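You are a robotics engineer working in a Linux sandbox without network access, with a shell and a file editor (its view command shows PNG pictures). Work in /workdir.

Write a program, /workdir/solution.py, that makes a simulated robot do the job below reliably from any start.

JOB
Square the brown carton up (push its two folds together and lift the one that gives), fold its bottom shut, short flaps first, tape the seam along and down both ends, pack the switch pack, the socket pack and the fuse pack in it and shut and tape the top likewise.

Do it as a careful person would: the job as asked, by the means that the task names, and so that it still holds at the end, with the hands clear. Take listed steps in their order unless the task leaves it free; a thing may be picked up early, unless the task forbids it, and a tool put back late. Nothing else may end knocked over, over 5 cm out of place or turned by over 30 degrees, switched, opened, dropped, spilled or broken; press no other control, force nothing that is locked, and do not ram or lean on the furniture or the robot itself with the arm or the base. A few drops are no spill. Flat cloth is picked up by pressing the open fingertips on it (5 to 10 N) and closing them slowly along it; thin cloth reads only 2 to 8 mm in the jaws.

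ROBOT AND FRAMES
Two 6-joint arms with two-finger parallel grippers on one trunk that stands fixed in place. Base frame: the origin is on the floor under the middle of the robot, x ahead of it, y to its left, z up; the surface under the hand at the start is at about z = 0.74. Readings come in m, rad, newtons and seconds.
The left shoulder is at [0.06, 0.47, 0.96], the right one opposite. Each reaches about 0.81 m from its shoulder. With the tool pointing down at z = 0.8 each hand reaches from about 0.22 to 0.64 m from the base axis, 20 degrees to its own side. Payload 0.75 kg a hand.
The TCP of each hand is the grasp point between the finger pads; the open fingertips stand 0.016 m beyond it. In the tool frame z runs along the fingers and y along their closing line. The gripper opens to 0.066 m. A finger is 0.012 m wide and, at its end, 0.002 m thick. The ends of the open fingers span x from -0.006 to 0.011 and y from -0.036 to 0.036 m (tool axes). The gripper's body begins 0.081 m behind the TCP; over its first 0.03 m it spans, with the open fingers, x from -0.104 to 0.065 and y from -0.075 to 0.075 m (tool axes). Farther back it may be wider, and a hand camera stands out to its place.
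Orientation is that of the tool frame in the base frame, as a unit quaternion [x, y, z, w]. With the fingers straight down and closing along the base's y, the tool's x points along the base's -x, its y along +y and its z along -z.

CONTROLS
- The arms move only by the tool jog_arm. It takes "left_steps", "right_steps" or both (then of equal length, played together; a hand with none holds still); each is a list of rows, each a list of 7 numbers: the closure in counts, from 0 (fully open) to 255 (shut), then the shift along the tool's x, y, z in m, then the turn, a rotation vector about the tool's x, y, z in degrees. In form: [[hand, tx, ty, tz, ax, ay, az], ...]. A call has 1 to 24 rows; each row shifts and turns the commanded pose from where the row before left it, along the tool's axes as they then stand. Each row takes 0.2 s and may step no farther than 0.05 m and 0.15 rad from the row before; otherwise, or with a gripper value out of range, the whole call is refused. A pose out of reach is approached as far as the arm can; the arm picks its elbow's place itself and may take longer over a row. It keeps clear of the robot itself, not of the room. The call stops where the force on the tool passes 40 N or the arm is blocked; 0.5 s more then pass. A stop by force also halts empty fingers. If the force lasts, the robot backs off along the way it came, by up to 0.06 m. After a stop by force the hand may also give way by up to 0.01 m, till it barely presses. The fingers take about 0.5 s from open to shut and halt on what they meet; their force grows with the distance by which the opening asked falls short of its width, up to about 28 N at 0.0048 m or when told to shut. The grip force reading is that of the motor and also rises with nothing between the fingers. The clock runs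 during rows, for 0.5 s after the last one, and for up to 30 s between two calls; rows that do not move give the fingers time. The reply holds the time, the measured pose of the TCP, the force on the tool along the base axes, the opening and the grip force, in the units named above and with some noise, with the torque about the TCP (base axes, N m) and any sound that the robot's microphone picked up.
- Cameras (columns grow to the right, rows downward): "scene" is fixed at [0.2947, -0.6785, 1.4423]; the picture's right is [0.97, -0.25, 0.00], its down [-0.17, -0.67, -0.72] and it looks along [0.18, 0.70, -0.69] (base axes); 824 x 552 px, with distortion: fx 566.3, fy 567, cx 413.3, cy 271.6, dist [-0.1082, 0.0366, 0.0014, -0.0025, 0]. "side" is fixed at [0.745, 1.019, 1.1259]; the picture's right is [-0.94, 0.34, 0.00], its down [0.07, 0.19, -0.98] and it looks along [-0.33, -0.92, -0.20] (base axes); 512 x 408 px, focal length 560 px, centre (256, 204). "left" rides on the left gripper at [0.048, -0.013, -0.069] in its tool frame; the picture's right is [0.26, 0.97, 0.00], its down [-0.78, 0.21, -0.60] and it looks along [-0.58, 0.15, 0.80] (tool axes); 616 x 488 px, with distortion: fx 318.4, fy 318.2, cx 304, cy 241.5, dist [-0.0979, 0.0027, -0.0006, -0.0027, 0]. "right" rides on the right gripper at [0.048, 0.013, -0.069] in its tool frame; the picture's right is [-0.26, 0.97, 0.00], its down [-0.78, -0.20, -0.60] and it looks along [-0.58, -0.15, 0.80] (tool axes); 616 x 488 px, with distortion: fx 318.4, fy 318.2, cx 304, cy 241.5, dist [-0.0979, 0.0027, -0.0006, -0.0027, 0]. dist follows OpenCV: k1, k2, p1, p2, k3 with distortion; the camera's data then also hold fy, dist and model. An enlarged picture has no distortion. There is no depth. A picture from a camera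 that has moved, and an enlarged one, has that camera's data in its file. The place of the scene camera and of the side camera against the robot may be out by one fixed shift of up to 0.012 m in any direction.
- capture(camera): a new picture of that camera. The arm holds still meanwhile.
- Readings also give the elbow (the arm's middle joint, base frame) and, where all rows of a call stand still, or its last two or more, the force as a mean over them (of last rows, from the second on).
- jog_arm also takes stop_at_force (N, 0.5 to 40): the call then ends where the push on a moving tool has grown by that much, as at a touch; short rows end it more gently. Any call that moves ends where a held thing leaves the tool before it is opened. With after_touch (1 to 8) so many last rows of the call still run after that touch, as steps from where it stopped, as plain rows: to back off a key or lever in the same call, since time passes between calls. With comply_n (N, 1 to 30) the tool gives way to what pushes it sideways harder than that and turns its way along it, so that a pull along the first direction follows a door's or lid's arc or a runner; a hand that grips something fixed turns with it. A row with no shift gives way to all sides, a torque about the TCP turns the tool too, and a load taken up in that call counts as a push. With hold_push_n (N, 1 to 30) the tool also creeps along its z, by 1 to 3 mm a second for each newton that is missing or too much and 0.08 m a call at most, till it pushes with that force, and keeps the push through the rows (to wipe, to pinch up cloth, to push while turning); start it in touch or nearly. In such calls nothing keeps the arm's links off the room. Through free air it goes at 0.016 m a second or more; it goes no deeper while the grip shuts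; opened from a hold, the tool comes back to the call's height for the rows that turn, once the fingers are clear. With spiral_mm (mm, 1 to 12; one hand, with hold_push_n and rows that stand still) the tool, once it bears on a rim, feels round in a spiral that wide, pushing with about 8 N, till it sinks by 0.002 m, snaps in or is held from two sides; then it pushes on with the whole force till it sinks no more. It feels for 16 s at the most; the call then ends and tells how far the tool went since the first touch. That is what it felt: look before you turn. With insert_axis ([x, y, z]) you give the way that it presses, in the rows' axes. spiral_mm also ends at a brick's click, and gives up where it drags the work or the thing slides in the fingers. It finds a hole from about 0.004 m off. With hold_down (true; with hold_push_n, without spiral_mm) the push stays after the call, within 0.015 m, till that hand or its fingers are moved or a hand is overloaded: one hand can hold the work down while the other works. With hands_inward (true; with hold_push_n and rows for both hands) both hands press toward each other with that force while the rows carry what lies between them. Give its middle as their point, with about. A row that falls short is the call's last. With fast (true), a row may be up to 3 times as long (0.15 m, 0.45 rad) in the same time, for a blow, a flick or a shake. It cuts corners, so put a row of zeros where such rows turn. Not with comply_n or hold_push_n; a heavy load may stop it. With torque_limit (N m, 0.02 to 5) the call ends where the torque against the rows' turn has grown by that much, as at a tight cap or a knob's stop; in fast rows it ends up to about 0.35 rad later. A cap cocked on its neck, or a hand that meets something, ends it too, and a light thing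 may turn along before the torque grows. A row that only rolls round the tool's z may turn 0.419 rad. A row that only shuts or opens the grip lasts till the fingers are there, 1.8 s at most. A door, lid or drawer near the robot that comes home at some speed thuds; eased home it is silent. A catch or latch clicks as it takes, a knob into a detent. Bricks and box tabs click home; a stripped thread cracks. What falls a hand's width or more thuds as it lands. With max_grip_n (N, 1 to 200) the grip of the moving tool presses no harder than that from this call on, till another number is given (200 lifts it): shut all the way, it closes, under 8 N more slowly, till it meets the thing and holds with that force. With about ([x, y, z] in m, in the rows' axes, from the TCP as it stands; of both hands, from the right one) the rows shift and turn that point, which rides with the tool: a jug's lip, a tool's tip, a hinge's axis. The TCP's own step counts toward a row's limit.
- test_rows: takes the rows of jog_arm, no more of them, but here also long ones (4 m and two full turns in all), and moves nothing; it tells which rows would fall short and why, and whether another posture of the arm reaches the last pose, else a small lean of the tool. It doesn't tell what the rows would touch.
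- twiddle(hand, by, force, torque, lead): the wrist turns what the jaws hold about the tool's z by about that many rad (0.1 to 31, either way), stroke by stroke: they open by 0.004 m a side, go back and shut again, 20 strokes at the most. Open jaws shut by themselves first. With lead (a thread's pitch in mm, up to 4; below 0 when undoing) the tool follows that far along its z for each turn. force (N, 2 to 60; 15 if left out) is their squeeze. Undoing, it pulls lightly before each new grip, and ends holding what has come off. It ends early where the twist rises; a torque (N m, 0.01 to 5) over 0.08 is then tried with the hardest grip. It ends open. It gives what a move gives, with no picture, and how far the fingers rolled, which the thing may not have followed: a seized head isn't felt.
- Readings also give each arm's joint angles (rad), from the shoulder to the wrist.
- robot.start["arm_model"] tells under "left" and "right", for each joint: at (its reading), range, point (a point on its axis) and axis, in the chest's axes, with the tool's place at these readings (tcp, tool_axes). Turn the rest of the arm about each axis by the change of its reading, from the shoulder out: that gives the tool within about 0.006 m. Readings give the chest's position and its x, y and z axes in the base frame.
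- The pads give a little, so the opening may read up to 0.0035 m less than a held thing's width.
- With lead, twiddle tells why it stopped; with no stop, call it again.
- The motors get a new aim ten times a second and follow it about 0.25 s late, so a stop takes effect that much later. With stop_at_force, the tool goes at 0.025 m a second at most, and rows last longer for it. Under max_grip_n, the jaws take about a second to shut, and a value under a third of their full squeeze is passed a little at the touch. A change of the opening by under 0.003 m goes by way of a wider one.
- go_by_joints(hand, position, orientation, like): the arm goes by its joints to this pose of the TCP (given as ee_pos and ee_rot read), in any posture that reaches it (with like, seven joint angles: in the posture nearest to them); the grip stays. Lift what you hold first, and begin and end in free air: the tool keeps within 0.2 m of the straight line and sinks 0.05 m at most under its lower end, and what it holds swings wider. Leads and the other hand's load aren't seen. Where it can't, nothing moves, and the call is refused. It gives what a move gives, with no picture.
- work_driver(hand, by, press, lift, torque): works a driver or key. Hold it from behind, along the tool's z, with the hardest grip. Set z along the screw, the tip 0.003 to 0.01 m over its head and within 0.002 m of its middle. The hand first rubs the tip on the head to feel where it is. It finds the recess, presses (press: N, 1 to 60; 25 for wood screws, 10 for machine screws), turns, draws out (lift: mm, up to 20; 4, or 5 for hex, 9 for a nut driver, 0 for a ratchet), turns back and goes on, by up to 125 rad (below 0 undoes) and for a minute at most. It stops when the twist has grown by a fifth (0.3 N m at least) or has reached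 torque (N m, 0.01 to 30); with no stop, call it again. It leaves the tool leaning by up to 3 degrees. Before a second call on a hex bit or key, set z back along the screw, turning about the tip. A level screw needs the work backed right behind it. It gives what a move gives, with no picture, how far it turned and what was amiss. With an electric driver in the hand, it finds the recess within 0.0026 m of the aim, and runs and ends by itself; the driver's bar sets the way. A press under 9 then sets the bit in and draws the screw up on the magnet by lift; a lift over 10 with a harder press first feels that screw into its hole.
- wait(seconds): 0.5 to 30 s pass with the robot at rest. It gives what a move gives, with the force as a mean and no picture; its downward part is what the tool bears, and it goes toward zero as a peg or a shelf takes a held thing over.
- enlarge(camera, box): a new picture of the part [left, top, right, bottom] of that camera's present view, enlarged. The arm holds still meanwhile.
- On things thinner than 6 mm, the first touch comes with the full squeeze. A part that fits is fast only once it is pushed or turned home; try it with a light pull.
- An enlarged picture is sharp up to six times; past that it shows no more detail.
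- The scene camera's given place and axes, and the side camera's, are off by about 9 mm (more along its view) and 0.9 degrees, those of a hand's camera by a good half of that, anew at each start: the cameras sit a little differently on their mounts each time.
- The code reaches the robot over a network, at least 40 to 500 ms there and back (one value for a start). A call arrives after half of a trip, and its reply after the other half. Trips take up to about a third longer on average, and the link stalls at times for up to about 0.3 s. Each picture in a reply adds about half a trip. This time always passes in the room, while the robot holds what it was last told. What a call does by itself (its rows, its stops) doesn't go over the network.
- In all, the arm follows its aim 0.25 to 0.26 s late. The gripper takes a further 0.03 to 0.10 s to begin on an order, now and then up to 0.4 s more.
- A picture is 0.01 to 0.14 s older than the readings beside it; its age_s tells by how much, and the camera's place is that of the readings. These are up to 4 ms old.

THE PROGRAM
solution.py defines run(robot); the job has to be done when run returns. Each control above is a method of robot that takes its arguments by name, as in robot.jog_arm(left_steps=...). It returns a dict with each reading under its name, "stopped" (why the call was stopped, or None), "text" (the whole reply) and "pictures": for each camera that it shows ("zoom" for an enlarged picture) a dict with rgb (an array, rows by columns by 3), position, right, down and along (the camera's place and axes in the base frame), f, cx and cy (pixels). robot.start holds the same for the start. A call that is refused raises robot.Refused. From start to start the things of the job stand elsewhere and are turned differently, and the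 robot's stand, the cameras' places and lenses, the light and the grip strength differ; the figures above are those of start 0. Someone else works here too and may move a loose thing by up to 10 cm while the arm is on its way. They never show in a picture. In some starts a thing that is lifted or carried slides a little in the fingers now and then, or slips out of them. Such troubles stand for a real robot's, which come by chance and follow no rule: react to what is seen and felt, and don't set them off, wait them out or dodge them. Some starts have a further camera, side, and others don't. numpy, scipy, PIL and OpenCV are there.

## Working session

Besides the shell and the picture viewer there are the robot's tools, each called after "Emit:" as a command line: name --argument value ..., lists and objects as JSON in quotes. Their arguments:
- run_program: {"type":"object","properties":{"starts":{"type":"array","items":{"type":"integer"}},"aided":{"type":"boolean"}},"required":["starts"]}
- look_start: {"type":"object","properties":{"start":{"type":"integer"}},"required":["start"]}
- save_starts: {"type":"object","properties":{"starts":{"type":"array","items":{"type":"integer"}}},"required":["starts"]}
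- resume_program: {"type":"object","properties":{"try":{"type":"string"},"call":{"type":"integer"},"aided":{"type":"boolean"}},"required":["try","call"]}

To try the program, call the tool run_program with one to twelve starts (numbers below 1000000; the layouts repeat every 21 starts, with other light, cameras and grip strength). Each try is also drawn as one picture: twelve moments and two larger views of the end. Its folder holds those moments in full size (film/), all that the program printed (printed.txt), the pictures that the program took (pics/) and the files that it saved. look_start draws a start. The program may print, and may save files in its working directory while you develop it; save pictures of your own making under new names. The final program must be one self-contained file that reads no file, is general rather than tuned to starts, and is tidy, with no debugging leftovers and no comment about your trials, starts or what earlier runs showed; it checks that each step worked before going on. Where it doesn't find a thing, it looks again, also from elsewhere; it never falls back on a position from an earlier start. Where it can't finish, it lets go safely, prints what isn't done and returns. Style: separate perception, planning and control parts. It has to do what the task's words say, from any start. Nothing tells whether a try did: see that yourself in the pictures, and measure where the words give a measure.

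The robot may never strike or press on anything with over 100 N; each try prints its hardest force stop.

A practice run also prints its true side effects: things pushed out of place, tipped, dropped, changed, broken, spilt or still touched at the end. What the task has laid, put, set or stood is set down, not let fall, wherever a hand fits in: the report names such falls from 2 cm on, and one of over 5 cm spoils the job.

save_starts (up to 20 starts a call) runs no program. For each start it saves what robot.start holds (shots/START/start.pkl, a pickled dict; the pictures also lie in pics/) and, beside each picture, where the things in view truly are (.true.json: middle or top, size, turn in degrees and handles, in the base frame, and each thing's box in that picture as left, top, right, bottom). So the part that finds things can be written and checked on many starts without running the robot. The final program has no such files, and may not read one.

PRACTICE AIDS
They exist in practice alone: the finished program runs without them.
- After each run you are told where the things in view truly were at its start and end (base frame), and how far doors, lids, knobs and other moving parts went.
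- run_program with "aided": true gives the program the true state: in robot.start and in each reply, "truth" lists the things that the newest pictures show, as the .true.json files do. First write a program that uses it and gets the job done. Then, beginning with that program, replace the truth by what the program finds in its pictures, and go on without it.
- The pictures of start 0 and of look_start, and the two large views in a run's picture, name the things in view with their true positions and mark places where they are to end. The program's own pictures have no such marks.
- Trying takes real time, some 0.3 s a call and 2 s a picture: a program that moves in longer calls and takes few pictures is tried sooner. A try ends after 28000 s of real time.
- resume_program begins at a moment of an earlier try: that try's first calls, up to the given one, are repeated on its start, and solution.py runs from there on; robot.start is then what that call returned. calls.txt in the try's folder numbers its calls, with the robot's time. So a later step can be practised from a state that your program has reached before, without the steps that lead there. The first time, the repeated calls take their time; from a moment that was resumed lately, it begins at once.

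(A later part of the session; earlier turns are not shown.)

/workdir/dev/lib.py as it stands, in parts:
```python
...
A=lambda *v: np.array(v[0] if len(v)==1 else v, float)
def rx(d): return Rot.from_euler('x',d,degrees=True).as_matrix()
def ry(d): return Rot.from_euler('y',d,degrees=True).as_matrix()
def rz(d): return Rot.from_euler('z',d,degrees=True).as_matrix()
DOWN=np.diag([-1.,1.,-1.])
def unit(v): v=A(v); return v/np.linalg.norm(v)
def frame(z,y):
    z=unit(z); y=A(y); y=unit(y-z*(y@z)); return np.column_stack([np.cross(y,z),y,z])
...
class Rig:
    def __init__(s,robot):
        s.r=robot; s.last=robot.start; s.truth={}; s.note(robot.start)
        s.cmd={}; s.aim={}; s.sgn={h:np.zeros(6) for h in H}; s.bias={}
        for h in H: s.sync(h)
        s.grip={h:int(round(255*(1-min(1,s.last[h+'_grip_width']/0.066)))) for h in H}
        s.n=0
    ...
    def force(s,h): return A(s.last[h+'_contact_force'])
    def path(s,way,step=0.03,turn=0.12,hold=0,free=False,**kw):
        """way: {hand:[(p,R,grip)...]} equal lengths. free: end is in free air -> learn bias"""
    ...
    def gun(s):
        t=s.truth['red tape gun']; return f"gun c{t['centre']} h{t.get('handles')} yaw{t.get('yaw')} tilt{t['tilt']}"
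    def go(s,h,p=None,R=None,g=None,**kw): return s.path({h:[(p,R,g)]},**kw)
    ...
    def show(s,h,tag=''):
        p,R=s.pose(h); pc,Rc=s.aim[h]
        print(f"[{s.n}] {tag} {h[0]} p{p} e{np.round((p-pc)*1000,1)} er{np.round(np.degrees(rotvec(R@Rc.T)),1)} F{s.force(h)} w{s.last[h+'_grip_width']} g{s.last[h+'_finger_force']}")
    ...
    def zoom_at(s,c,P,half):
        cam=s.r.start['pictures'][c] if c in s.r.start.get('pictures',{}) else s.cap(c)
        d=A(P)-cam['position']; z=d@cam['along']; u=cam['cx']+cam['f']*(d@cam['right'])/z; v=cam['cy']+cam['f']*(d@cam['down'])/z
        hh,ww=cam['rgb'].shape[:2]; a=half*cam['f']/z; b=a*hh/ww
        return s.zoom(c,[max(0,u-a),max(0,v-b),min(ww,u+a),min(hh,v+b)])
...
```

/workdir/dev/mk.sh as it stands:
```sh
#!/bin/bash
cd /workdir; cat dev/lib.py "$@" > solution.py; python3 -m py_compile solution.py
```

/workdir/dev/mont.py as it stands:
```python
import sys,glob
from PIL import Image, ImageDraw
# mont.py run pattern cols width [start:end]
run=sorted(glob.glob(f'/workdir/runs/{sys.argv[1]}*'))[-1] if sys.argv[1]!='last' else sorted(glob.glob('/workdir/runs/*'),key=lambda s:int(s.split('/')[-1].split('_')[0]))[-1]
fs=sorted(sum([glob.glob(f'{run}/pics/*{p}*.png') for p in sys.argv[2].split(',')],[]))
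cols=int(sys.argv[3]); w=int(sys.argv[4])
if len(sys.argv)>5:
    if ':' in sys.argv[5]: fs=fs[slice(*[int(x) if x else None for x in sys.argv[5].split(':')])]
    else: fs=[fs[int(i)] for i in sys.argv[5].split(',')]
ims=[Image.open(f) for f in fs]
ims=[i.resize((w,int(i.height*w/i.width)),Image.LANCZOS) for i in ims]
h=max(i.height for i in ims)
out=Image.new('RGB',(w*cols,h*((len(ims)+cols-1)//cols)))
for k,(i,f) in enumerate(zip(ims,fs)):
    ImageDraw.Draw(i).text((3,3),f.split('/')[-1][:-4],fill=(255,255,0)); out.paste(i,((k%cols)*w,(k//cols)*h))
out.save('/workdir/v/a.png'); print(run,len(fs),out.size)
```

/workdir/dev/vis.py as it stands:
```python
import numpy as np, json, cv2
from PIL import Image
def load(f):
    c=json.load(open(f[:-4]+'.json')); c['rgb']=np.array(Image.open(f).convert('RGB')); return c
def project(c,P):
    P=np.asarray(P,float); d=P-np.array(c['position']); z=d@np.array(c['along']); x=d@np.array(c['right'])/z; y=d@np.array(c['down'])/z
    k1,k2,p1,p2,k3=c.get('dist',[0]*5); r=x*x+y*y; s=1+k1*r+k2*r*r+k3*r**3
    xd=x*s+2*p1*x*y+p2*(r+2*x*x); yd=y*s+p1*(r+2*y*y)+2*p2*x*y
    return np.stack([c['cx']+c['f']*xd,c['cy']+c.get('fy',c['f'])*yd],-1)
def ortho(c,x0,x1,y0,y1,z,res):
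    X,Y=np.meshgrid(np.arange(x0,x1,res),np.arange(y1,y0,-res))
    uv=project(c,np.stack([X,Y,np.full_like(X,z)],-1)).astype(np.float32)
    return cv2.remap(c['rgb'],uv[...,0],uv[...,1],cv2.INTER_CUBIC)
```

View /workdir/v/a.png

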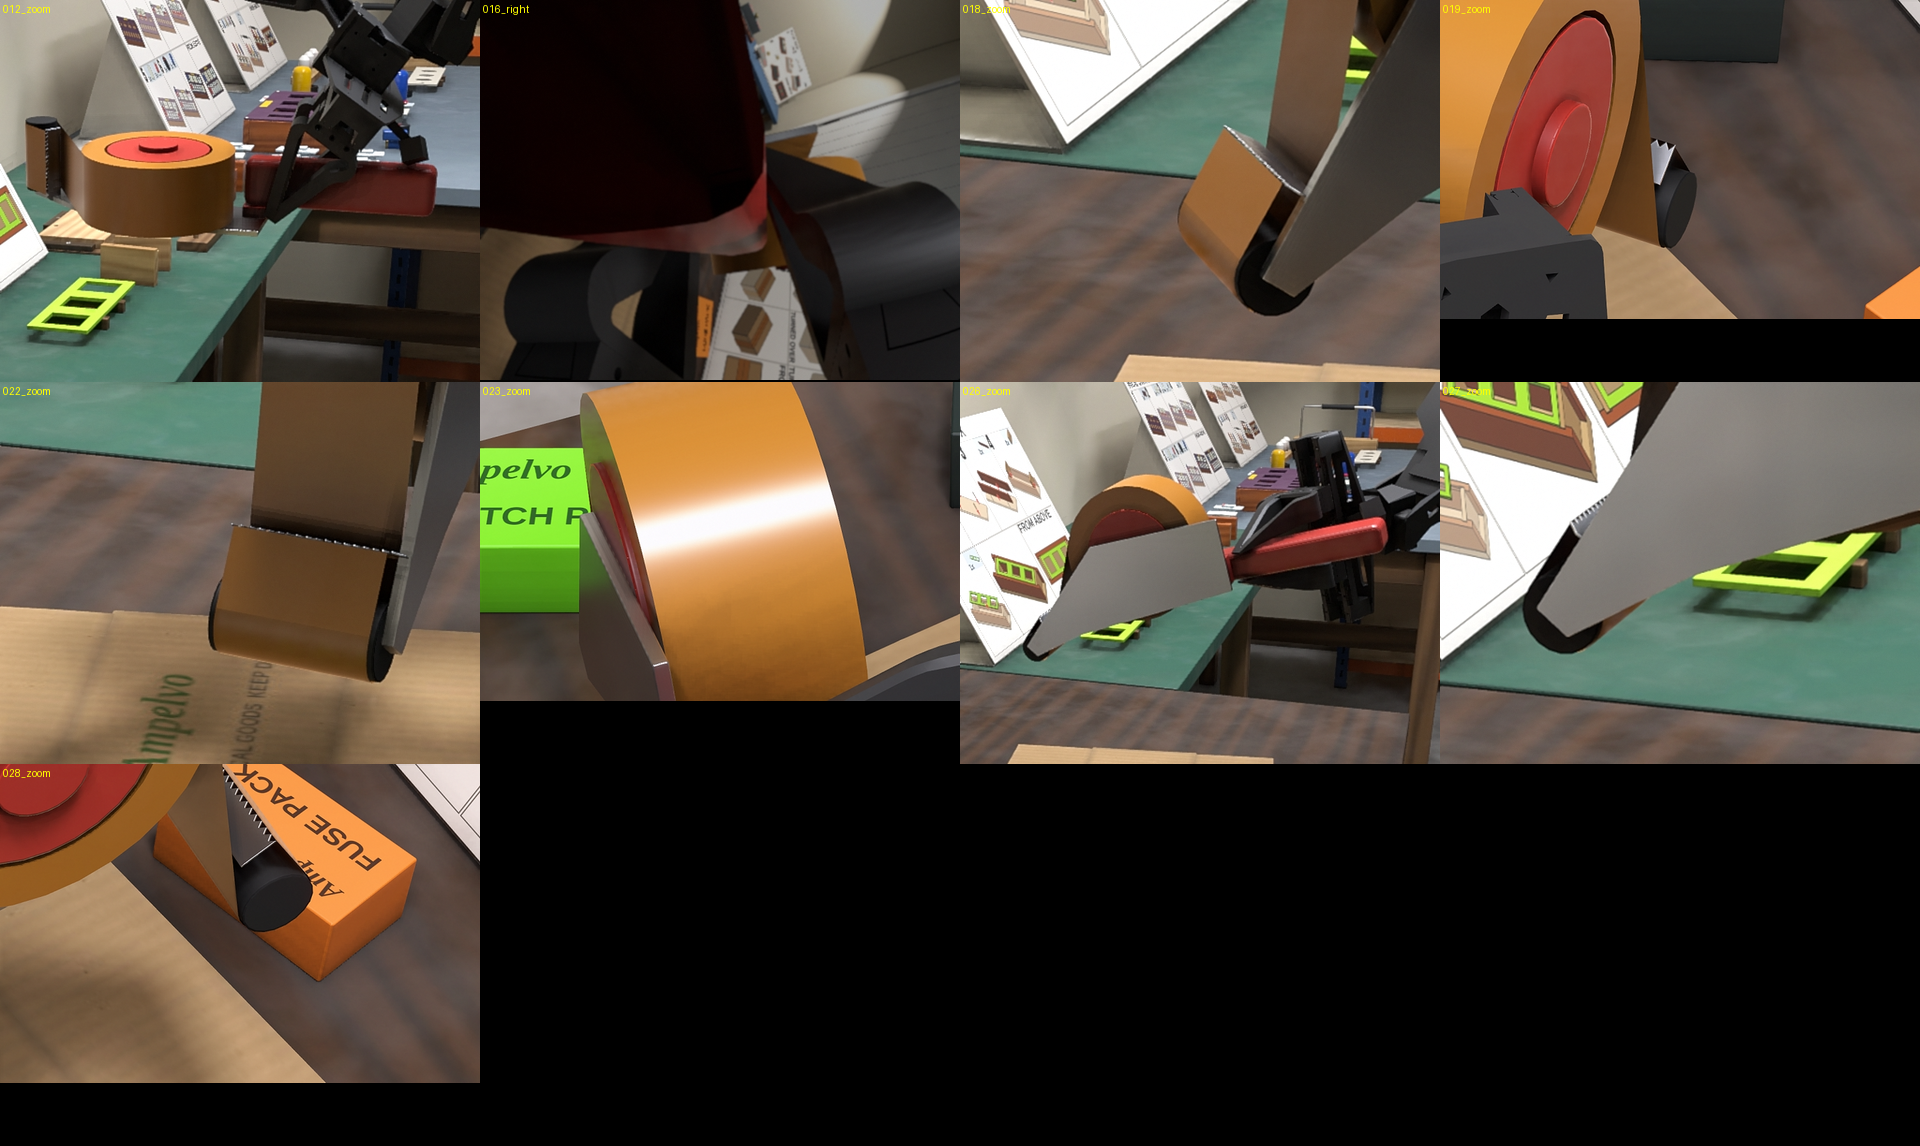

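```bash
cd /workdir
sed -n 9,14p runs/021*/calls.txt
cat > dev/e9.py <<'E'
def gunpose(g):
    t=g.truth['red tape gun']; c=A(t['centre']); d=unit(c-A(t['handles'][0]))
    gz=unit(np.cross(d,Z)); Gd=np.column_stack([d,np.cross(gz,d),gz]); G=Gd@rz(-10.5)
    return c+G@A(.141,-.05,0),G
def run(robot):
    g=Rig(robot); T=ry(-33)@DOWN
    def st(tag):
        ro,G=gunpose(g); print(tag,'roller',ro,'pitch %.0f'%np.degrees(np.arcsin(-G[2,0])),g.truth['red tape gun']['tilt'],g.force('right'),g.last['right_grip_width'],[k for k in g.truth if 'tape' in k and 'gun' not in k])
    RL=frame(-Z+0.35*A(0.6,-.8,0),A(0,1,0))
    g.go('left',A(0.38,0.05,0.80),RL); g.go('left',A(0.38,0.05,0.755),RL,step=.01); g.show('left')
    def put(P,pit,**kw):
        Gm=rz(25)@ry(pit)@rx(90); g.go('right',P-Gm@A(.19,-.033,0),Gm@T,**kw)
    P=A(0.52,-0.10,0.80); put(P,45,free=True); st('above')
    ro,G=gunpose(g); off=P-ro; off[:2]=0
    for z in (.77,.762,.757,.752):
        P[2]=z; put(P+off,45,step=.004); st(z)
    g.zoom_at('side',P,0.08)
    d=-rz(32)@A(1,0,0)
    for s in (0.02,0.06,0.13):
        put(P+off+s*d,45,step=.008); st(s)
    P=P+off+s*d
    g.zoom_at('side',P-0.05*d,0.13); g.zoom_at('scene',P-0.05*d,0.13)
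    put(P+0.04*Z+0.03*d,45,step=.008); st('up'); g.zoom_at('side',P-0.03*d,0.13)
    put(P+0.04*Z+0.03*d,85,step=.008,turn=.05); st('tilt'); g.zoom_at('side',P-0.03*d,0.13)
    put(P+0.04*Z+0.06*d,85,step=.008,turn=.05); st('tilt'); g.zoom_at('side',P-0.03*d,0.13)
    print(g.last['text'][-600:])
E
dev/mk.sh dev/e9.py
```

```text
9 20.3 s enlarge
10 26.0 s jog_arm
11 28.1 s jog_arm
12 28.3 s capture
13 29.3 s jog_arm
14 29.5 s enlarge
```

Emit:
resume_program --try "021_start3" --call 13 --aided true

```text
start 3: the program ran to its end; ended at 58 s after 25 calls; force stops 0; side effects: pk carton left bottom is still touched; pk gun is still touched; picture: runs/022_start3/film.png
truly, at the start (base frame, m): brown carton middle [0.441, -0.016, 0.742], turned -81.0 degrees; switch pack middle [0.394, 0.199, 0.757], turned -23.0 degrees; brown carton inside top [0.397, -0.023, 0.818], turned -81.0 degrees; socket pack middle [0.609, 0.167, 0.759], turned -26.0 degrees; fuse pack middle [0.633, -0.07, 0.757], turned 108.0 degrees; brown carton left bottom flap middle [0.352, 0.006, 0.748], turned to 0.0 degrees (shut 90.0, open 0.0); brown carton back bottom flap middle [0.376, -0.178, 0.751], turned to 0.0 degrees (shut 90.0, open 0.0); brown carton left wall middle [0.436, 0.019, 0.748], turned to 2.0 degrees (shut 90.0, open 0.0); brown carton front bottom flap middle [0.353, -0.03, 0.742], turned to 0.0 degrees (shut 90.0, open 0.0); brown carton right bottom flap middle [0.386, -0.212, 0.744], turned to -0.0 degrees (shut 90.0, open 0.0); brown carton back wall middle [0.464, -0.164, 0.751], turned to 178.0 degrees (shut 90.0, open 0.0); brown carton left top flap middle [0.52, 0.032, 0.748], turned to 0.0 degrees (shut 90.0, open 0.0); brown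 carton right wall middle [0.47, -0.199, 0.744], turned to 2.0 degrees (shut 90.0, open 0.0); brown carton front top flap middle [0.529, -0.002, 0.742], turned to 0.0 degrees (shut 90.0, open 0.0); brown carton back top flap middle [0.552, -0.151, 0.751], turned to 0.0 degrees (shut 90.0, open 0.0); red tape gun middle [0.43, -0.377, 0.769], turned -2.0 degrees
truly, at the end (base frame, m): brown carton middle [0.449, -0.026, 0.742], turned -82.0 degrees; switch pack middle [0.394, 0.199, 0.757], turned -23.0 degrees; brown carton inside top [0.404, -0.033, 0.818], turned -82.0 degrees; socket pack middle [0.609, 0.167, 0.759], turned -26.0 degrees; fuse pack middle [0.633, -0.07, 0.757], turned 108.0 degrees; brown carton left bottom flap middle [0.359, -0.004, 0.748], turned to 0.1 degrees (shut 90.0, open 0.0); brown carton left wall middle [0.443, 0.009, 0.748], turned to 2.0 degrees (shut 90.0, open 0.0); brown carton front bottom flap middle [0.361, -0.039, 0.742], turned to 0.1 degrees (shut 90.0, open 0.0); red tape gun middle [0.387, -0.202, 0.945], turned -101.0 degrees; brown carton left top flap middle [0.527, 0.021, 0.748], turned to 0.0 degrees (shut 90.0, open 0.0); brown carton front top flap middle [0.536, -0.013, 0.742], turned to -0.0 degrees (shut 90.0, open 0.0); brown carton back bottom flap middle [0.383, -0.187, 0.751], turned to 0.0 degrees (shut 90.0, open 0.0); brown carton back wall middle [0.47, -0.174, 0.751], turned to 178.0 degrees (shut 90.0, open 0.0); brown carton right bottom flap middle [0.392, -0.221, 0.744], turned to 0.0 degrees (shut 90.0, open 0.0); brown carton right wall middle [0.476, -0.209, 0.744], turned to 2.0 degrees (shut 90.0, open 0.0); brown carton back top flap middle [0.558, -0.161, 0.751], turned to 0.0 degrees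 (shut 90.0, open 0.0)
truly, parts that move: brown carton left bottom flap turns from 90 (shut) to 0 (open) degrees: 0 at the start, 0 to 0.1 on the way, 0.1 at the end; brown carton back bottom flap turns from 90 (shut) to 0 (open) degrees: 0 at the start, 0 to 0 on the way, 0 at the end; brown carton left wall turns from 90 (shut) to 0 (open) degrees: 2 at the start, 2 to 2 on the way, 2 at the end; brown carton front bottom flap turns from 90 (shut) to 0 (open) degrees: 0 at the start, 0 to 0.1 on the way, 0.1 at the end; brown carton right bottom flap turns from 90 (shut) to 0 (open) degrees: -0 at the start, -0 to -0 on the way, 0 at the end; brown carton back wall turns from 90 (shut) to 0 (open) degrees: 178 at the start, 178 to 178 on the way, 178 at the end; brown carton left top flap turns from 90 (shut) to 0 (open) degrees: 0 at the start, 0 to 0 on the way, 0 at the end; brown carton right wall turns from 90 (shut) to 0 (open) degrees: 2 at the start, 2 to 2 on the way, 2 at the end
[2]  l p[0.3838 0.0399 0.773 ] e[  3.8 -10.1  18. ] er[-1.7 -0.7  0. ] F[-7.4  8.5 20.8] w0.066 g0.0
above roller [ 0.4921 -0.1139  0.7691] pitch 56 91 [-9.4 -3.4  0.2] 0.0255 []
0.77 roller [ 0.4941 -0.1159  0.7741] pitch 56 91 [10.2  3.8 -4. ] 0.0255 []
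0.762 roller [ 0.4901 -0.1179  0.7661] pitch 56 91 [1.9 0.2 0.6] 0.0255 []
0.757 roller [ 0.4956 -0.1118  0.7653] pitch 54 91 [ 1.  -0.5  2.1] 0.0247 []
0.752 roller [ 0.5055 -0.1078  0.7658] pitch 51 91 [1.4 0.7 1.8] 0.0236 []
0.02 roller [ 0.4916 -0.1132  0.7652] pitch 50 91 [9.2 3.7 0.5] 0.023 []
0.06 roller [ 0.4578 -0.1345  0.766 ] pitch 50 91 [ 8.9  3.6 -1. ] 0.023 []
0.13 roller [ 0.3949 -0.1727  0.7649] pitch 51 92 [ 7.   4.  -1.8] 0.0235 []
up roller [ 0.3669 -0.194   0.8021] pitch 52 92 [ 7.7  2.6 -6.3] 0.0241 []
tilt roller [ 0.362  -0.1986  0.806 ] pitch 89 88 [-9.2 -3.5 -5.8] 0.0234 []
tilt roller [ 0.3374 -0.2175  0.8049] pitch 89 88 [ 8.9  3.  -5.2] 0.0233 []
orce: 0.0
left_joint angles: [0.922, 0.696, 0.0, 1.574, 0.017, 0.494, 0.88]
left_elbow: [0.2047, 0.2805, 1.1523]
right_ee_pos: [0.373, -0.1973, 1.0141]
right_ee_rot: [0.454, 0.752, 0.288, -0.382]
right_contact_force: [8.9, 3.0, -5.2]
right_ft_torque: [-0.03, 0.18, 0.03]
right_grip_width: 0.0233
right_finger_force: 6.8
right_joint angles: [0.302, 0.201, 0.0, 1.778, 1.012, 1.417, 1.079]
right_elbow: [0.1718, -0.4382, 1.2404]
right joints allow a turn about the tool's z of: [1.92, -4.014]
chest position: [-0.0003, 0.0, 0.9601]
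chest axes: [[1.0, 0.0, 0.0002], [0.0, 1.0, 0.0], [-0.0002, 0.0, 1.0]]
```

```bash
cd /workdir; python dev/mont.py last zoom 3 600 -6:
```

```text
/workdir/runs/022_start3 6 (1800, 956)
```

View /workdir/v/a.png

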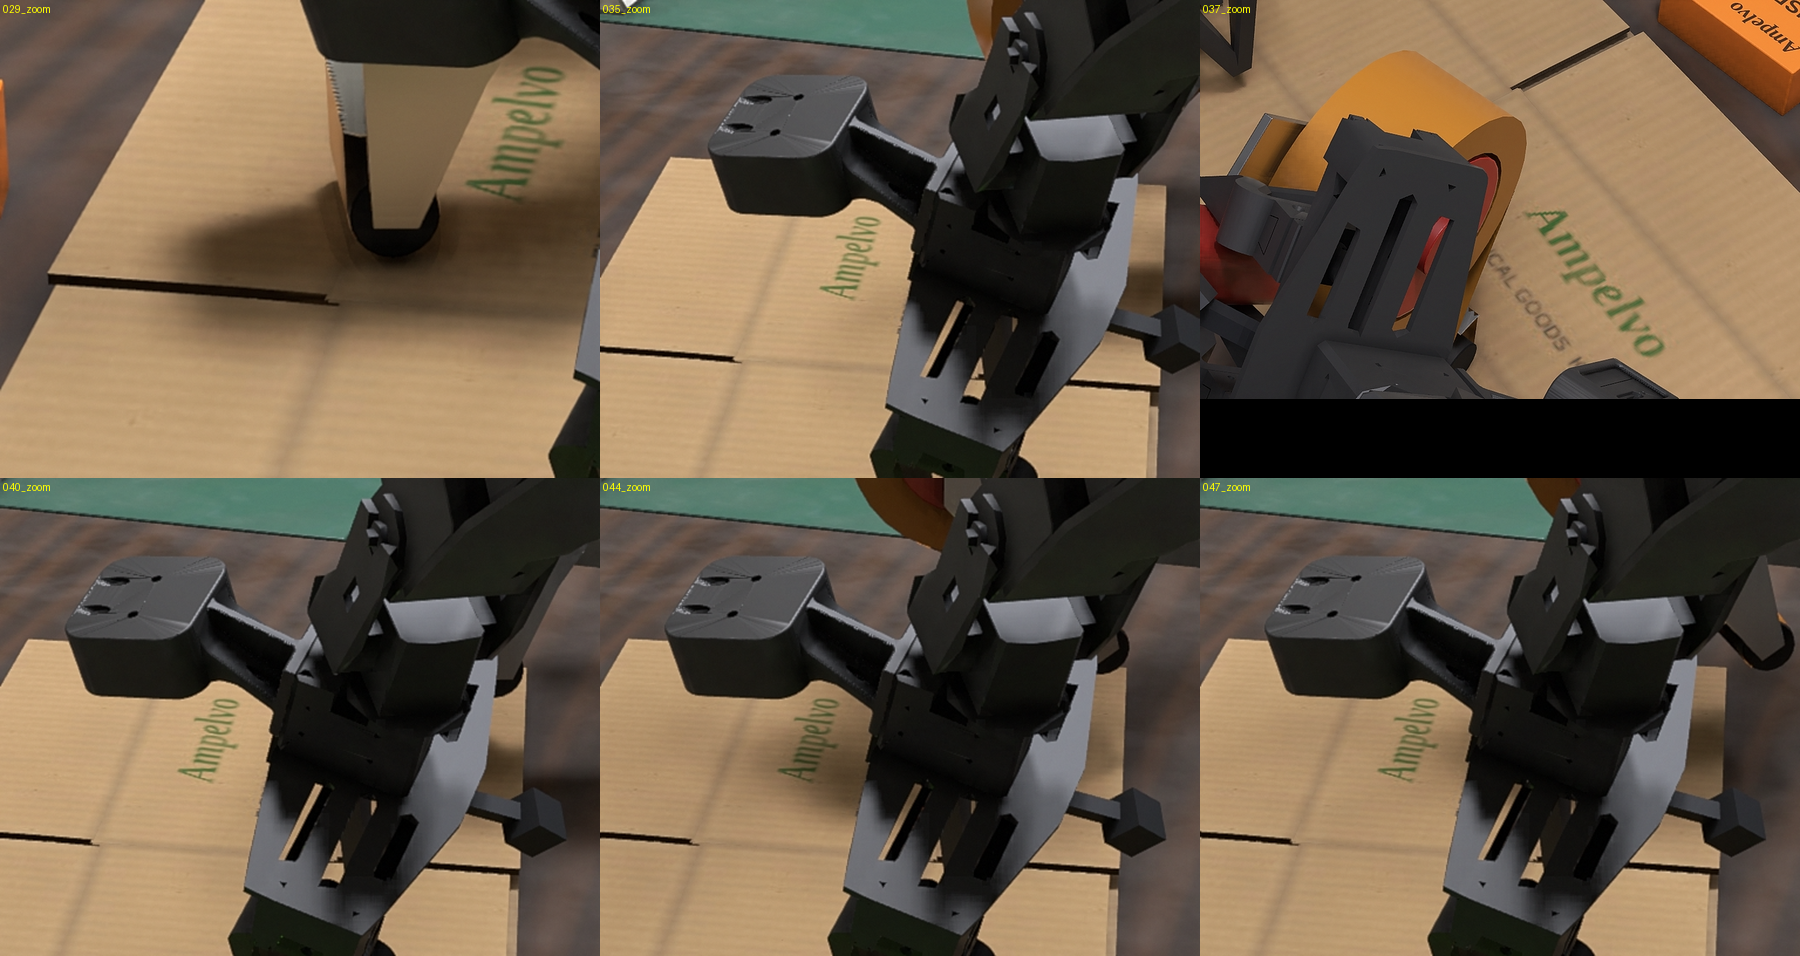

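```bash
cd /workdir; sed -i "s|s.grip={h:int(round(255\*(1-min(1,s.last\[h+'_grip_width'\]/0.066)))) for h in H}|s.grip={h:255 if s.last[h+'_finger_force']>10 else int(round(255*(1-min(1,s.last[h+'_grip_width']/0.066)))) for h in H}|" dev/lib.py; grep -n "s.grip={" dev/lib.py
python - <<'E'
s=open('/workdir/dev/e9.py').read()
s=s.replace("    g.go('left',A(0.38,0.05,0.80),RL); g.go('left',A(0.38,0.05,0.755),RL,step=.01); g.show('left')\n","")
s=s.replace("for z in (.77,.762,.757,.752):","for z in (.77,.76,.75,.742,.735):")
open('/workdir/dev/e9.py','w').write(s)
E
dev/mk.sh dev/e9.py
```

```text
30:        s.grip={h:255 if s.last[h+'_finger_force']>10 else int(round(255*(1-min(1,s.last[h+'_grip_width']/0.066)))) for h in H}
```

Emit:
resume_program --try "021_start3" --call 13 --aided true

```text
start 3: the program ran to its end; ended at 55 s after 24 calls; force stops 0; side effects: pk gun is still touched; picture: runs/023_start3/film.png
truly, at the start (base frame, m): brown carton middle [0.441, -0.016, 0.742], turned -81.0 degrees; switch pack middle [0.394, 0.199, 0.757], turned -23.0 degrees; brown carton inside top [0.397, -0.023, 0.818], turned -81.0 degrees; socket pack middle [0.609, 0.167, 0.759], turned -26.0 degrees; fuse pack middle [0.633, -0.07, 0.757], turned 108.0 degrees; brown carton left bottom flap middle [0.352, 0.006, 0.748], turned to 0.0 degrees (shut 90.0, open 0.0); brown carton back bottom flap middle [0.376, -0.178, 0.751], turned to 0.0 degrees (shut 90.0, open 0.0); brown carton left wall middle [0.436, 0.019, 0.748], turned to 2.0 degrees (shut 90.0, open 0.0); brown carton front bottom flap middle [0.353, -0.03, 0.742], turned to 0.0 degrees (shut 90.0, open 0.0); brown carton right bottom flap middle [0.386, -0.212, 0.744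], turned to -0.0 degrees (shut 90.0, open 0.0); brown carton back wall middle [0.464, -0.164, 0.751], turned to 178.0 degrees (shut 90.0, open 0.0); brown carton left top flap middle [0.52, 0.032, 0.748], turned to 0.0 degrees (shut 90.0, open 0.0); brown carton right wall middle [0.47, -0.199, 0.744], turned to 2.0 degrees (shut 90.0, open 0.0); brown carton front top flap middle [0.529, -0.002, 0.742], turned to 0.0 degrees (shut 90.0, open 0.0); brown carton back top flap middle [0.552, -0.151, 0.751], turned to 0.0 degrees (shut 90.0, open 0.0); red tape gun middle [0.43, -0.377, 0.769], turned -2.0 degrees
truly, at the end (base frame, m): brown carton middle [0.441, -0.016, 0.742], turned -81.0 degrees; switch pack middle [0.394, 0.199, 0.757], turned -23.0 degrees; brown carton inside top [0.397, -0.023, 0.818], turned -81.0 degrees; socket pack middle [0.609, 0.167, 0.759], turned -26.0 degrees; fuse pack middle [0.633, -0.07, 0.757], turned 108.0 degrees; red tape gun middle [0.391, -0.186, 0.914], turned 41.0 degrees; brown carton back bottom flap middle [0.376, -0.178, 0.751], turned to 0.2 degrees (shut 90.0, open 0.0); brown carton right bottom flap middle [0.386, -0.212, 0.744], turned to -0.0 degrees (shut 90.0, open 0.0); brown carton back wall middle [0.464, -0.164, 0.751], turned to 178.0 degrees (shut 90.0, open 0.0); brown carton right wall middle [0.47, -0.199, 0.744], turned to 2.0 degrees (shut 90.0, open 0.0); brown carton front bottom flap middle [0.353, -0.03, 0.742], turned to 0.0 degrees (shut 90.0, open 0.0); brown carton back top flap middle [0.552, -0.151, 0.751], turned to 0.5 degrees (shut 90.0, open 0.0); brown carton right top flap middle [0.553, -0.186, 0.744], turned to -0.0 degrees (shut 90.0, open 0.0); brown carton left bottom flap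 middle [0.352, 0.006, 0.748], turned to 0.0 degrees (shut 90.0, open 0.0); brown carton left wall middle [0.436, 0.019, 0.748], turned to 2.0 degrees (shut 90.0, open 0.0); brown carton front top flap middle [0.529, -0.002, 0.742], turned to 0.1 degrees (shut 90.0, open 0.0)
truly, parts that move: brown carton left bottom flap turns from 90 (shut) to 0 (open) degrees: 0 at the start, 0 to 0 on the way, 0 at the end; brown carton back bottom flap turns from 90 (shut) to 0 (open) degrees: 0 at the start, 0 to 0.2 on the way, 0.2 at the end; brown carton left wall turns from 90 (shut) to 0 (open) degrees: 2 at the start, 2 to 2 on the way, 2 at the end; brown carton front bottom flap turns from 90 (shut) to 0 (open) degrees: 0 at the start, 0 to 0 on the way, 0 at the end; brown carton right bottom flap turns from 90 (shut) to 0 (open) degrees: -0 at the start, -0 to -0 on the way, -0 at the end; brown carton back wall turns from 90 (shut) to 0 (open) degrees: 178 at the start, 178 to 178 on the way, 178 at the end; brown carton left top flap turns from 90 (shut) to 0 (open) degrees: 0 at the start, 0 to 0 on the way, 0 at the end; brown carton right wall turns from 90 (shut) to 0 (open) degrees: 2 at the start, 2 to 2 on the way, 2 at the end
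above roller [ 0.5127 -0.0796  0.8022] pitch 42 90 [-8.8 -3.9 -2.8] 0.0219 []
0.77 roller [ 0.5145 -0.0797  0.7725] pitch 42 89 [ 1.7  0.2 -0.3] 0.0219 []
0.76 roller [ 0.5147 -0.0779  0.7658] pitch 42 90 [ 2.1 -0.3  0.8] 0.0219 []
0.75 roller [ 0.52  -0.075  0.766] pitch 40 90 [ 1.6 -0.9  4.7] 0.0219 []
0.742 roller [ 0.5247 -0.0721  0.7655] pitch 38 90 [-1.2 -0.7  6.7] 0.0219 []
0.735 roller [ 0.5288 -0.0685  0.7651] pitch 36 90 [-2.7 -1.9  8.1] 0.0221 []
0.02 roller [ 0.512  -0.0757  0.7656] pitch 36 90 [ 6.1  4.1 -2. ] 0.0221 []
0.06 roller [ 0.478  -0.0977  0.7656] pitch 36 90 [ 7.   3.  -0.9] 0.0221 []
0.13 roller [ 0.421  -0.1357  0.7656] pitch 36 90 [ 6.1  3.2 -2.7] 0.0221 []
up roller [ 0.3824 -0.1634  0.7838] pitch 41 90 [ 6.2  3.5 -9.2] 0.0217 []
tilt roller [ 0.3908 -0.1879  0.7696] pitch 82 91 [-9.  -3.4 -3.5] 0.0217 []
tilt roller [ 0.3652 -0.2051  0.7679] pitch 83 91 [10.9  3.  -5.5] 0.0217 []
 0.0
left_joint angles: [1.101, -0.087, 0.0, 1.169, -0.007, 2.044, 1.096]
left_elbow: [0.0758, 0.4405, 1.2647]
right_ee_pos: [0.3754, -0.1941, 0.963]
right_ee_rot: [0.452, 0.754, 0.285, -0.381]
right_contact_force: [10.9, 3.0, -5.5]
right_ft_torque: [-0.16, 0.25, 0.13]
right_grip_width: 0.0217
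right_finger_force: 29.1
right_joint angles: [0.309, 0.29, 0.0, 1.838, 1.033, 1.337, 0.951]
right_elbow: [0.1965, -0.4267, 1.2297]
right joints allow a turn about the tool's z of: [2.094, -4.014]
chest position: [-0.0001, 0.0, 0.9601]
chest axes: [[1.0, 0.0, -0.0001], [0.0, 1.0, 0.0], [0.0001, 0.0, 1.0]]
```

```bash
cd /workdir; python dev/mont.py last zoom 3 600 -6:
```

```text
/workdir/runs/023_start3 6 (1800, 956)
```

View /workdir/v/a.png

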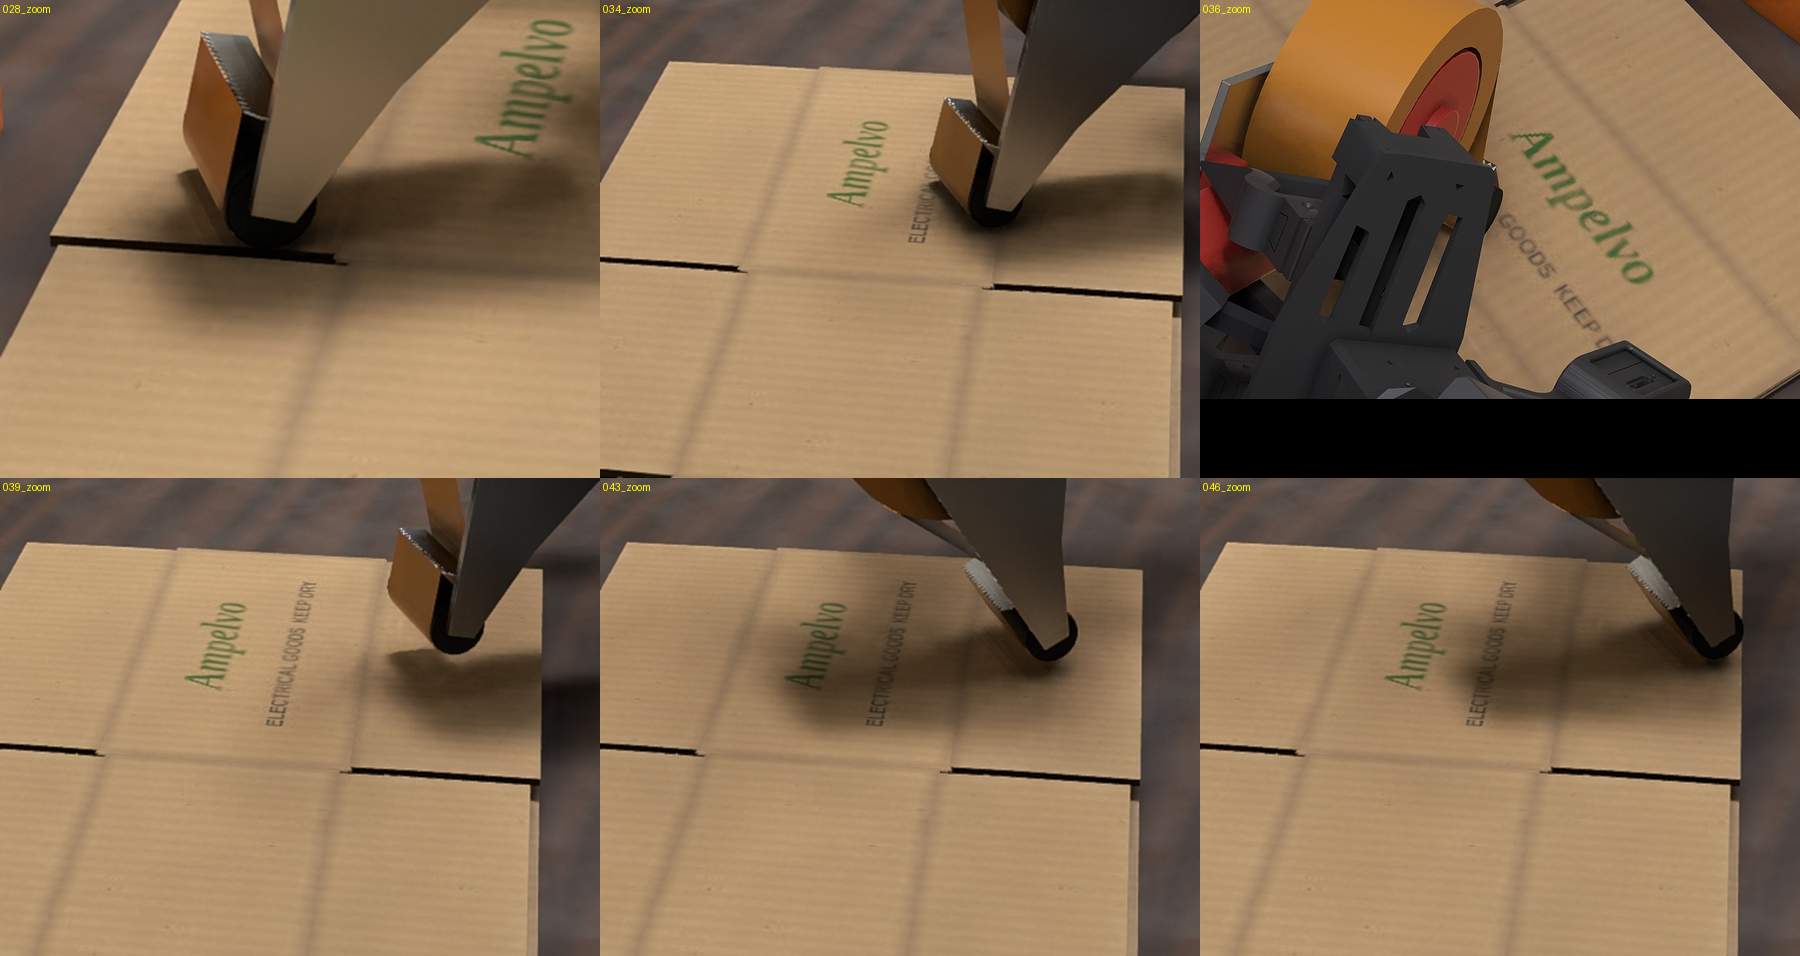

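```bash
cd /workdir
python - <<'E'
s=open('/workdir/dev/e9.py').read()
a=s.index("    def put(")
s=s[:a]+'''    def put(P,pit,**kw):
        Gm=rz(3)@ry(pit)@rx(90); g.go('right',P-Gm@A(.19,-.033,0),Gm@T,**kw)
    P=A(0.46,0.02,0.80); put(P,60,free=True); st('above')
    ro,G=gunpose(g); off=P-ro; off[2]=0
    for z in (.77,.75,.735,.72):
        P[2]=z; put(P+off,60,step=.004); st(z)
    g.zoom_at('side',P+.03*Z,0.08)
    d=-rz(9)@A(1,0,0)
    for s in (0.03,0.07,0.13):
        put(P+off+s*d,60,step=.008); st(s)
    P=P+off+s*d; P[2]=.765
    g.zoom_at('side',P-0.05*d,0.13)
    put(P+0.03*Z+0.01*d,60,step=.008); st('up'); g.zoom_at('side',P-0.03*d,0.13)
    print(g.last['text'][-200:])
'''
open('/workdir/dev/e9.py','w').write(s)
E
dev/mk.sh dev/e9.py
```

```text
(no output)
```

Emit:
resume_program --try "021_start3" --call 13 --aided true

```text
start 3: the program ran to its end; ended at 49 s after 15 calls; force stops 0; side effects: pk gun is still touched; picture: runs/024_start3/film.png
truly, at the start (base frame, m): brown carton middle [0.441, -0.016, 0.742], turned -81.0 degrees; switch pack middle [0.394, 0.199, 0.757], turned -23.0 degrees; brown carton inside top [0.397, -0.023, 0.818], turned -81.0 degrees; socket pack middle [0.609, 0.167, 0.759], turned -26.0 degrees; fuse pack middle [0.633, -0.07, 0.757], turned 108.0 degrees; brown carton left bottom flap middle [0.352, 0.006, 0.748], turned to 0.0 degrees (shut 90.0, open 0.0); brown carton back bottom flap middle [0.376, -0.178, 0.751], turned to 0.0 degrees (shut 90.0, open 0.0); brown carton left wall middle [0.436, 0.019, 0.748], turned to 2.0 degrees (shut 90.0, open 0.0); brown carton front bottom flap middle [0.353, -0.03, 0.742], turned to 0.0 degrees (shut 90.0, open 0.0); brown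 carton right bottom flap middle [0.386, -0.212, 0.744], turned to -0.0 degrees (shut 90.0, open 0.0); brown carton back wall middle [0.464, -0.164, 0.751], turned to 178.0 degrees (shut 90.0, open 0.0); brown carton left top flap middle [0.52, 0.032, 0.748], turned to 0.0 degrees (shut 90.0, open 0.0); brown carton right wall middle [0.47, -0.199, 0.744], turned to 2.0 degrees (shut 90.0, open 0.0); brown carton front top flap middle [0.529, -0.002, 0.742], turned to 0.0 degrees (shut 90.0, open 0.0); brown carton back top flap middle [0.552, -0.151, 0.751], turned to 0.0 degrees (shut 90.0, open 0.0); red tape gun middle [0.43, -0.377, 0.769], turned -2.0 degrees
truly, at the end (base frame, m): brown carton middle [0.441, -0.016, 0.742], turned -81.0 degrees; switch pack middle [0.394, 0.199, 0.757], turned -23.0 degrees; brown carton inside top [0.397, -0.023, 0.818], turned -81.0 degrees; socket pack middle [0.609, 0.167, 0.759], turned -26.0 degrees; fuse pack middle [0.633, -0.07, 0.757], turned 108.0 degrees; red tape gun middle [0.298, -0.015, 0.946], turned 5.0 degrees; brown carton left bottom flap middle [0.352, 0.006, 0.748], turned to 0.4 degrees (shut 90.0, open 0.0); brown carton front bottom flap middle [0.353, -0.03, 0.742], turned to 0.0 degrees (shut 90.0, open 0.0); brown carton left wall middle [0.436, 0.019, 0.748], turned to 2.0 degrees (shut 90.0, open 0.0); brown carton back bottom flap middle [0.376, -0.178, 0.751], turned to 0.0 degrees (shut 90.0, open 0.0); brown carton right bottom flap middle [0.386, -0.212, 0.744], turned to -0.0 degrees (shut 90.0, open 0.0); brown carton back wall middle [0.464, -0.164, 0.751], turned to 178.0 degrees (shut 90.0, open 0.0); brown carton left top flap middle [0.52, 0.032, 0.748], turned to 0.3 degrees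 (shut 90.0, open 0.0); brown carton front top flap middle [0.529, -0.002, 0.742], turned to 0.1 degrees (shut 90.0, open 0.0); brown carton right wall middle [0.47, -0.199, 0.744], turned to 2.0 degrees (shut 90.0, open 0.0); brown carton back top flap middle [0.552, -0.151, 0.751], turned to 0.0 degrees (shut 90.0, open 0.0)
truly, parts that move: brown carton left bottom flap turns from 90 (shut) to 0 (open) degrees: 0 at the start, 0 to 0.4 on the way, 0.4 at the end; brown carton back bottom flap turns from 90 (shut) to 0 (open) degrees: 0 at the start, 0 to 0 on the way, 0 at the end; brown carton left wall turns from 90 (shut) to 0 (open) degrees: 2 at the start, 2 to 2 on the way, 2 at the end; brown carton front bottom flap turns from 90 (shut) to 0 (open) degrees: 0 at the start, 0 to 0 on the way, 0 at the end; brown carton right bottom flap turns from 90 (shut) to 0 (open) degrees: -0 at the start, -0 to -0 on the way, -0 at the end; brown carton back wall turns from 90 (shut) to 0 (open) degrees: 178 at the start, 178 to 178 on the way, 178 at the end; brown carton left top flap turns from 90 (shut) to 0 (open) degrees: 0 at the start, 0 to 0.3 on the way, 0.3 at the end; brown carton right wall turns from 90 (shut) to 0 (open) degrees: 2 at the start, 2 to 2 on the way, 2 at the end
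above roller [0.4589 0.0345 0.7997] pitch 57 90 [-6.7 -9.  -2.9] 0.0219 []
0.77 roller [0.4692 0.0205 0.7766] pitch 55 90 [1.3 1.8 0.3] 0.0219 []
0.75 roller [0.4735 0.025  0.763 ] pitch 55 91 [0.9 0.9 3.2] 0.0218 []
0.735 roller [0.4797 0.0287 0.7625] pitch 53 91 [-1.8 -1.9  9.2] 0.0219 []
0.72 roller [0.4909 0.0306 0.7618] pitch 49 88 [1.9 3.1 9.9] 0.0229 []
0.03 roller [0.4679 0.023  0.7624] pitch 47 88 [5.7 5.8 1.7] 0.023 []
0.07 roller [0.4308 0.0161 0.7618] pitch 47 88 [6.1 5.  2.1] 0.023 []
0.13 roller [0.3719 0.0065 0.7623] pitch 47 88 [4.6 6.3 1. ] 0.023 []
up roller [ 0.3391 -0.01    0.8025] pitch 54 87 [ 2.  -0.6 -9.8] 0.0215 []
elbow: [0.0994, -0.3985, 1.2542]
right joints allow a turn about the tool's z of: [2.967, -3.142]
chest position: [-0.0001, 0.0, 0.9601]
chest axes: [[1.0, 0.0, 0.0], [0.0, 1.0, 0.0], [0.0, 0.0, 1.0]]
```

```bash
cd /workdir; python dev/mont.py last zoom 3 600 -3:
```

```text
/workdir/runs/024_start3 3 (1800, 478)
```

View /workdir/v/a.png

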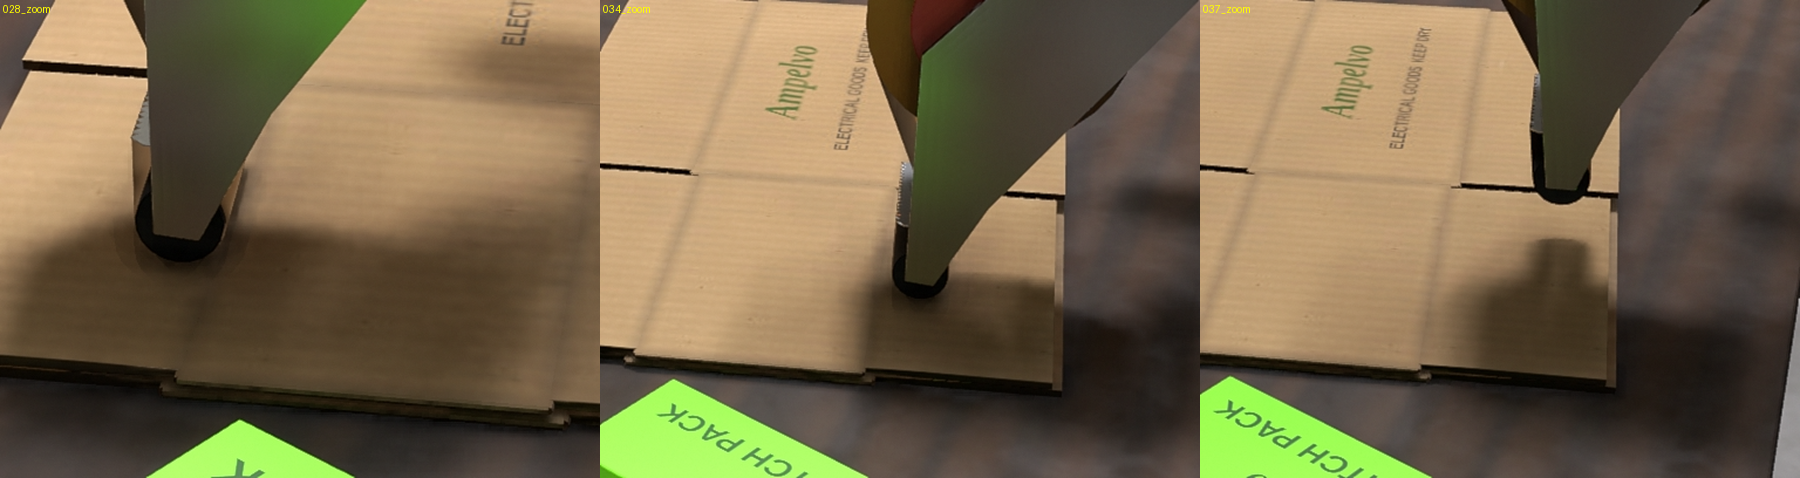

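```bash
cd /workdir
cat > dev/tab.py <<'E'
import sys; sys.path.insert(0,'/workdir/dev')
from vis import *
out=[]
for s in range(20):
    c=load(f'/workdir/shots/{s}/pics/000_scene.png'); r=0.003
    o=ortho(c,0.1,1.0,-0.68,0.46,0.74,r); o=np.clip(o*1.3,0,255).astype(np.uint8).copy()
    for x in np.arange(.2,1,.1): cv2.line(o,(int((x-.1)/r),0),(int((x-.1)/r),400),(0,255,255) if abs(x-.5)<.01 else (0,110,110))
    for y in np.arange(-.6,.45,.2): cv2.line(o,(0,int((.46-y)/r)),(400,int((.46-y)/r)),(0,255,255) if abs(y)<.01 else (0,110,110))
    cv2.putText(o,str(s),(3,18),0,.7,(255,255,0),2); out.append(o)
out.append(out[0]*0)
Image.fromarray(np.vstack([np.hstack(out[i*7:i*7+7]) for i in range(3)])).save('/workdir/v/a.png')
E
python dev/tab.py
```

```text
(no output)
```

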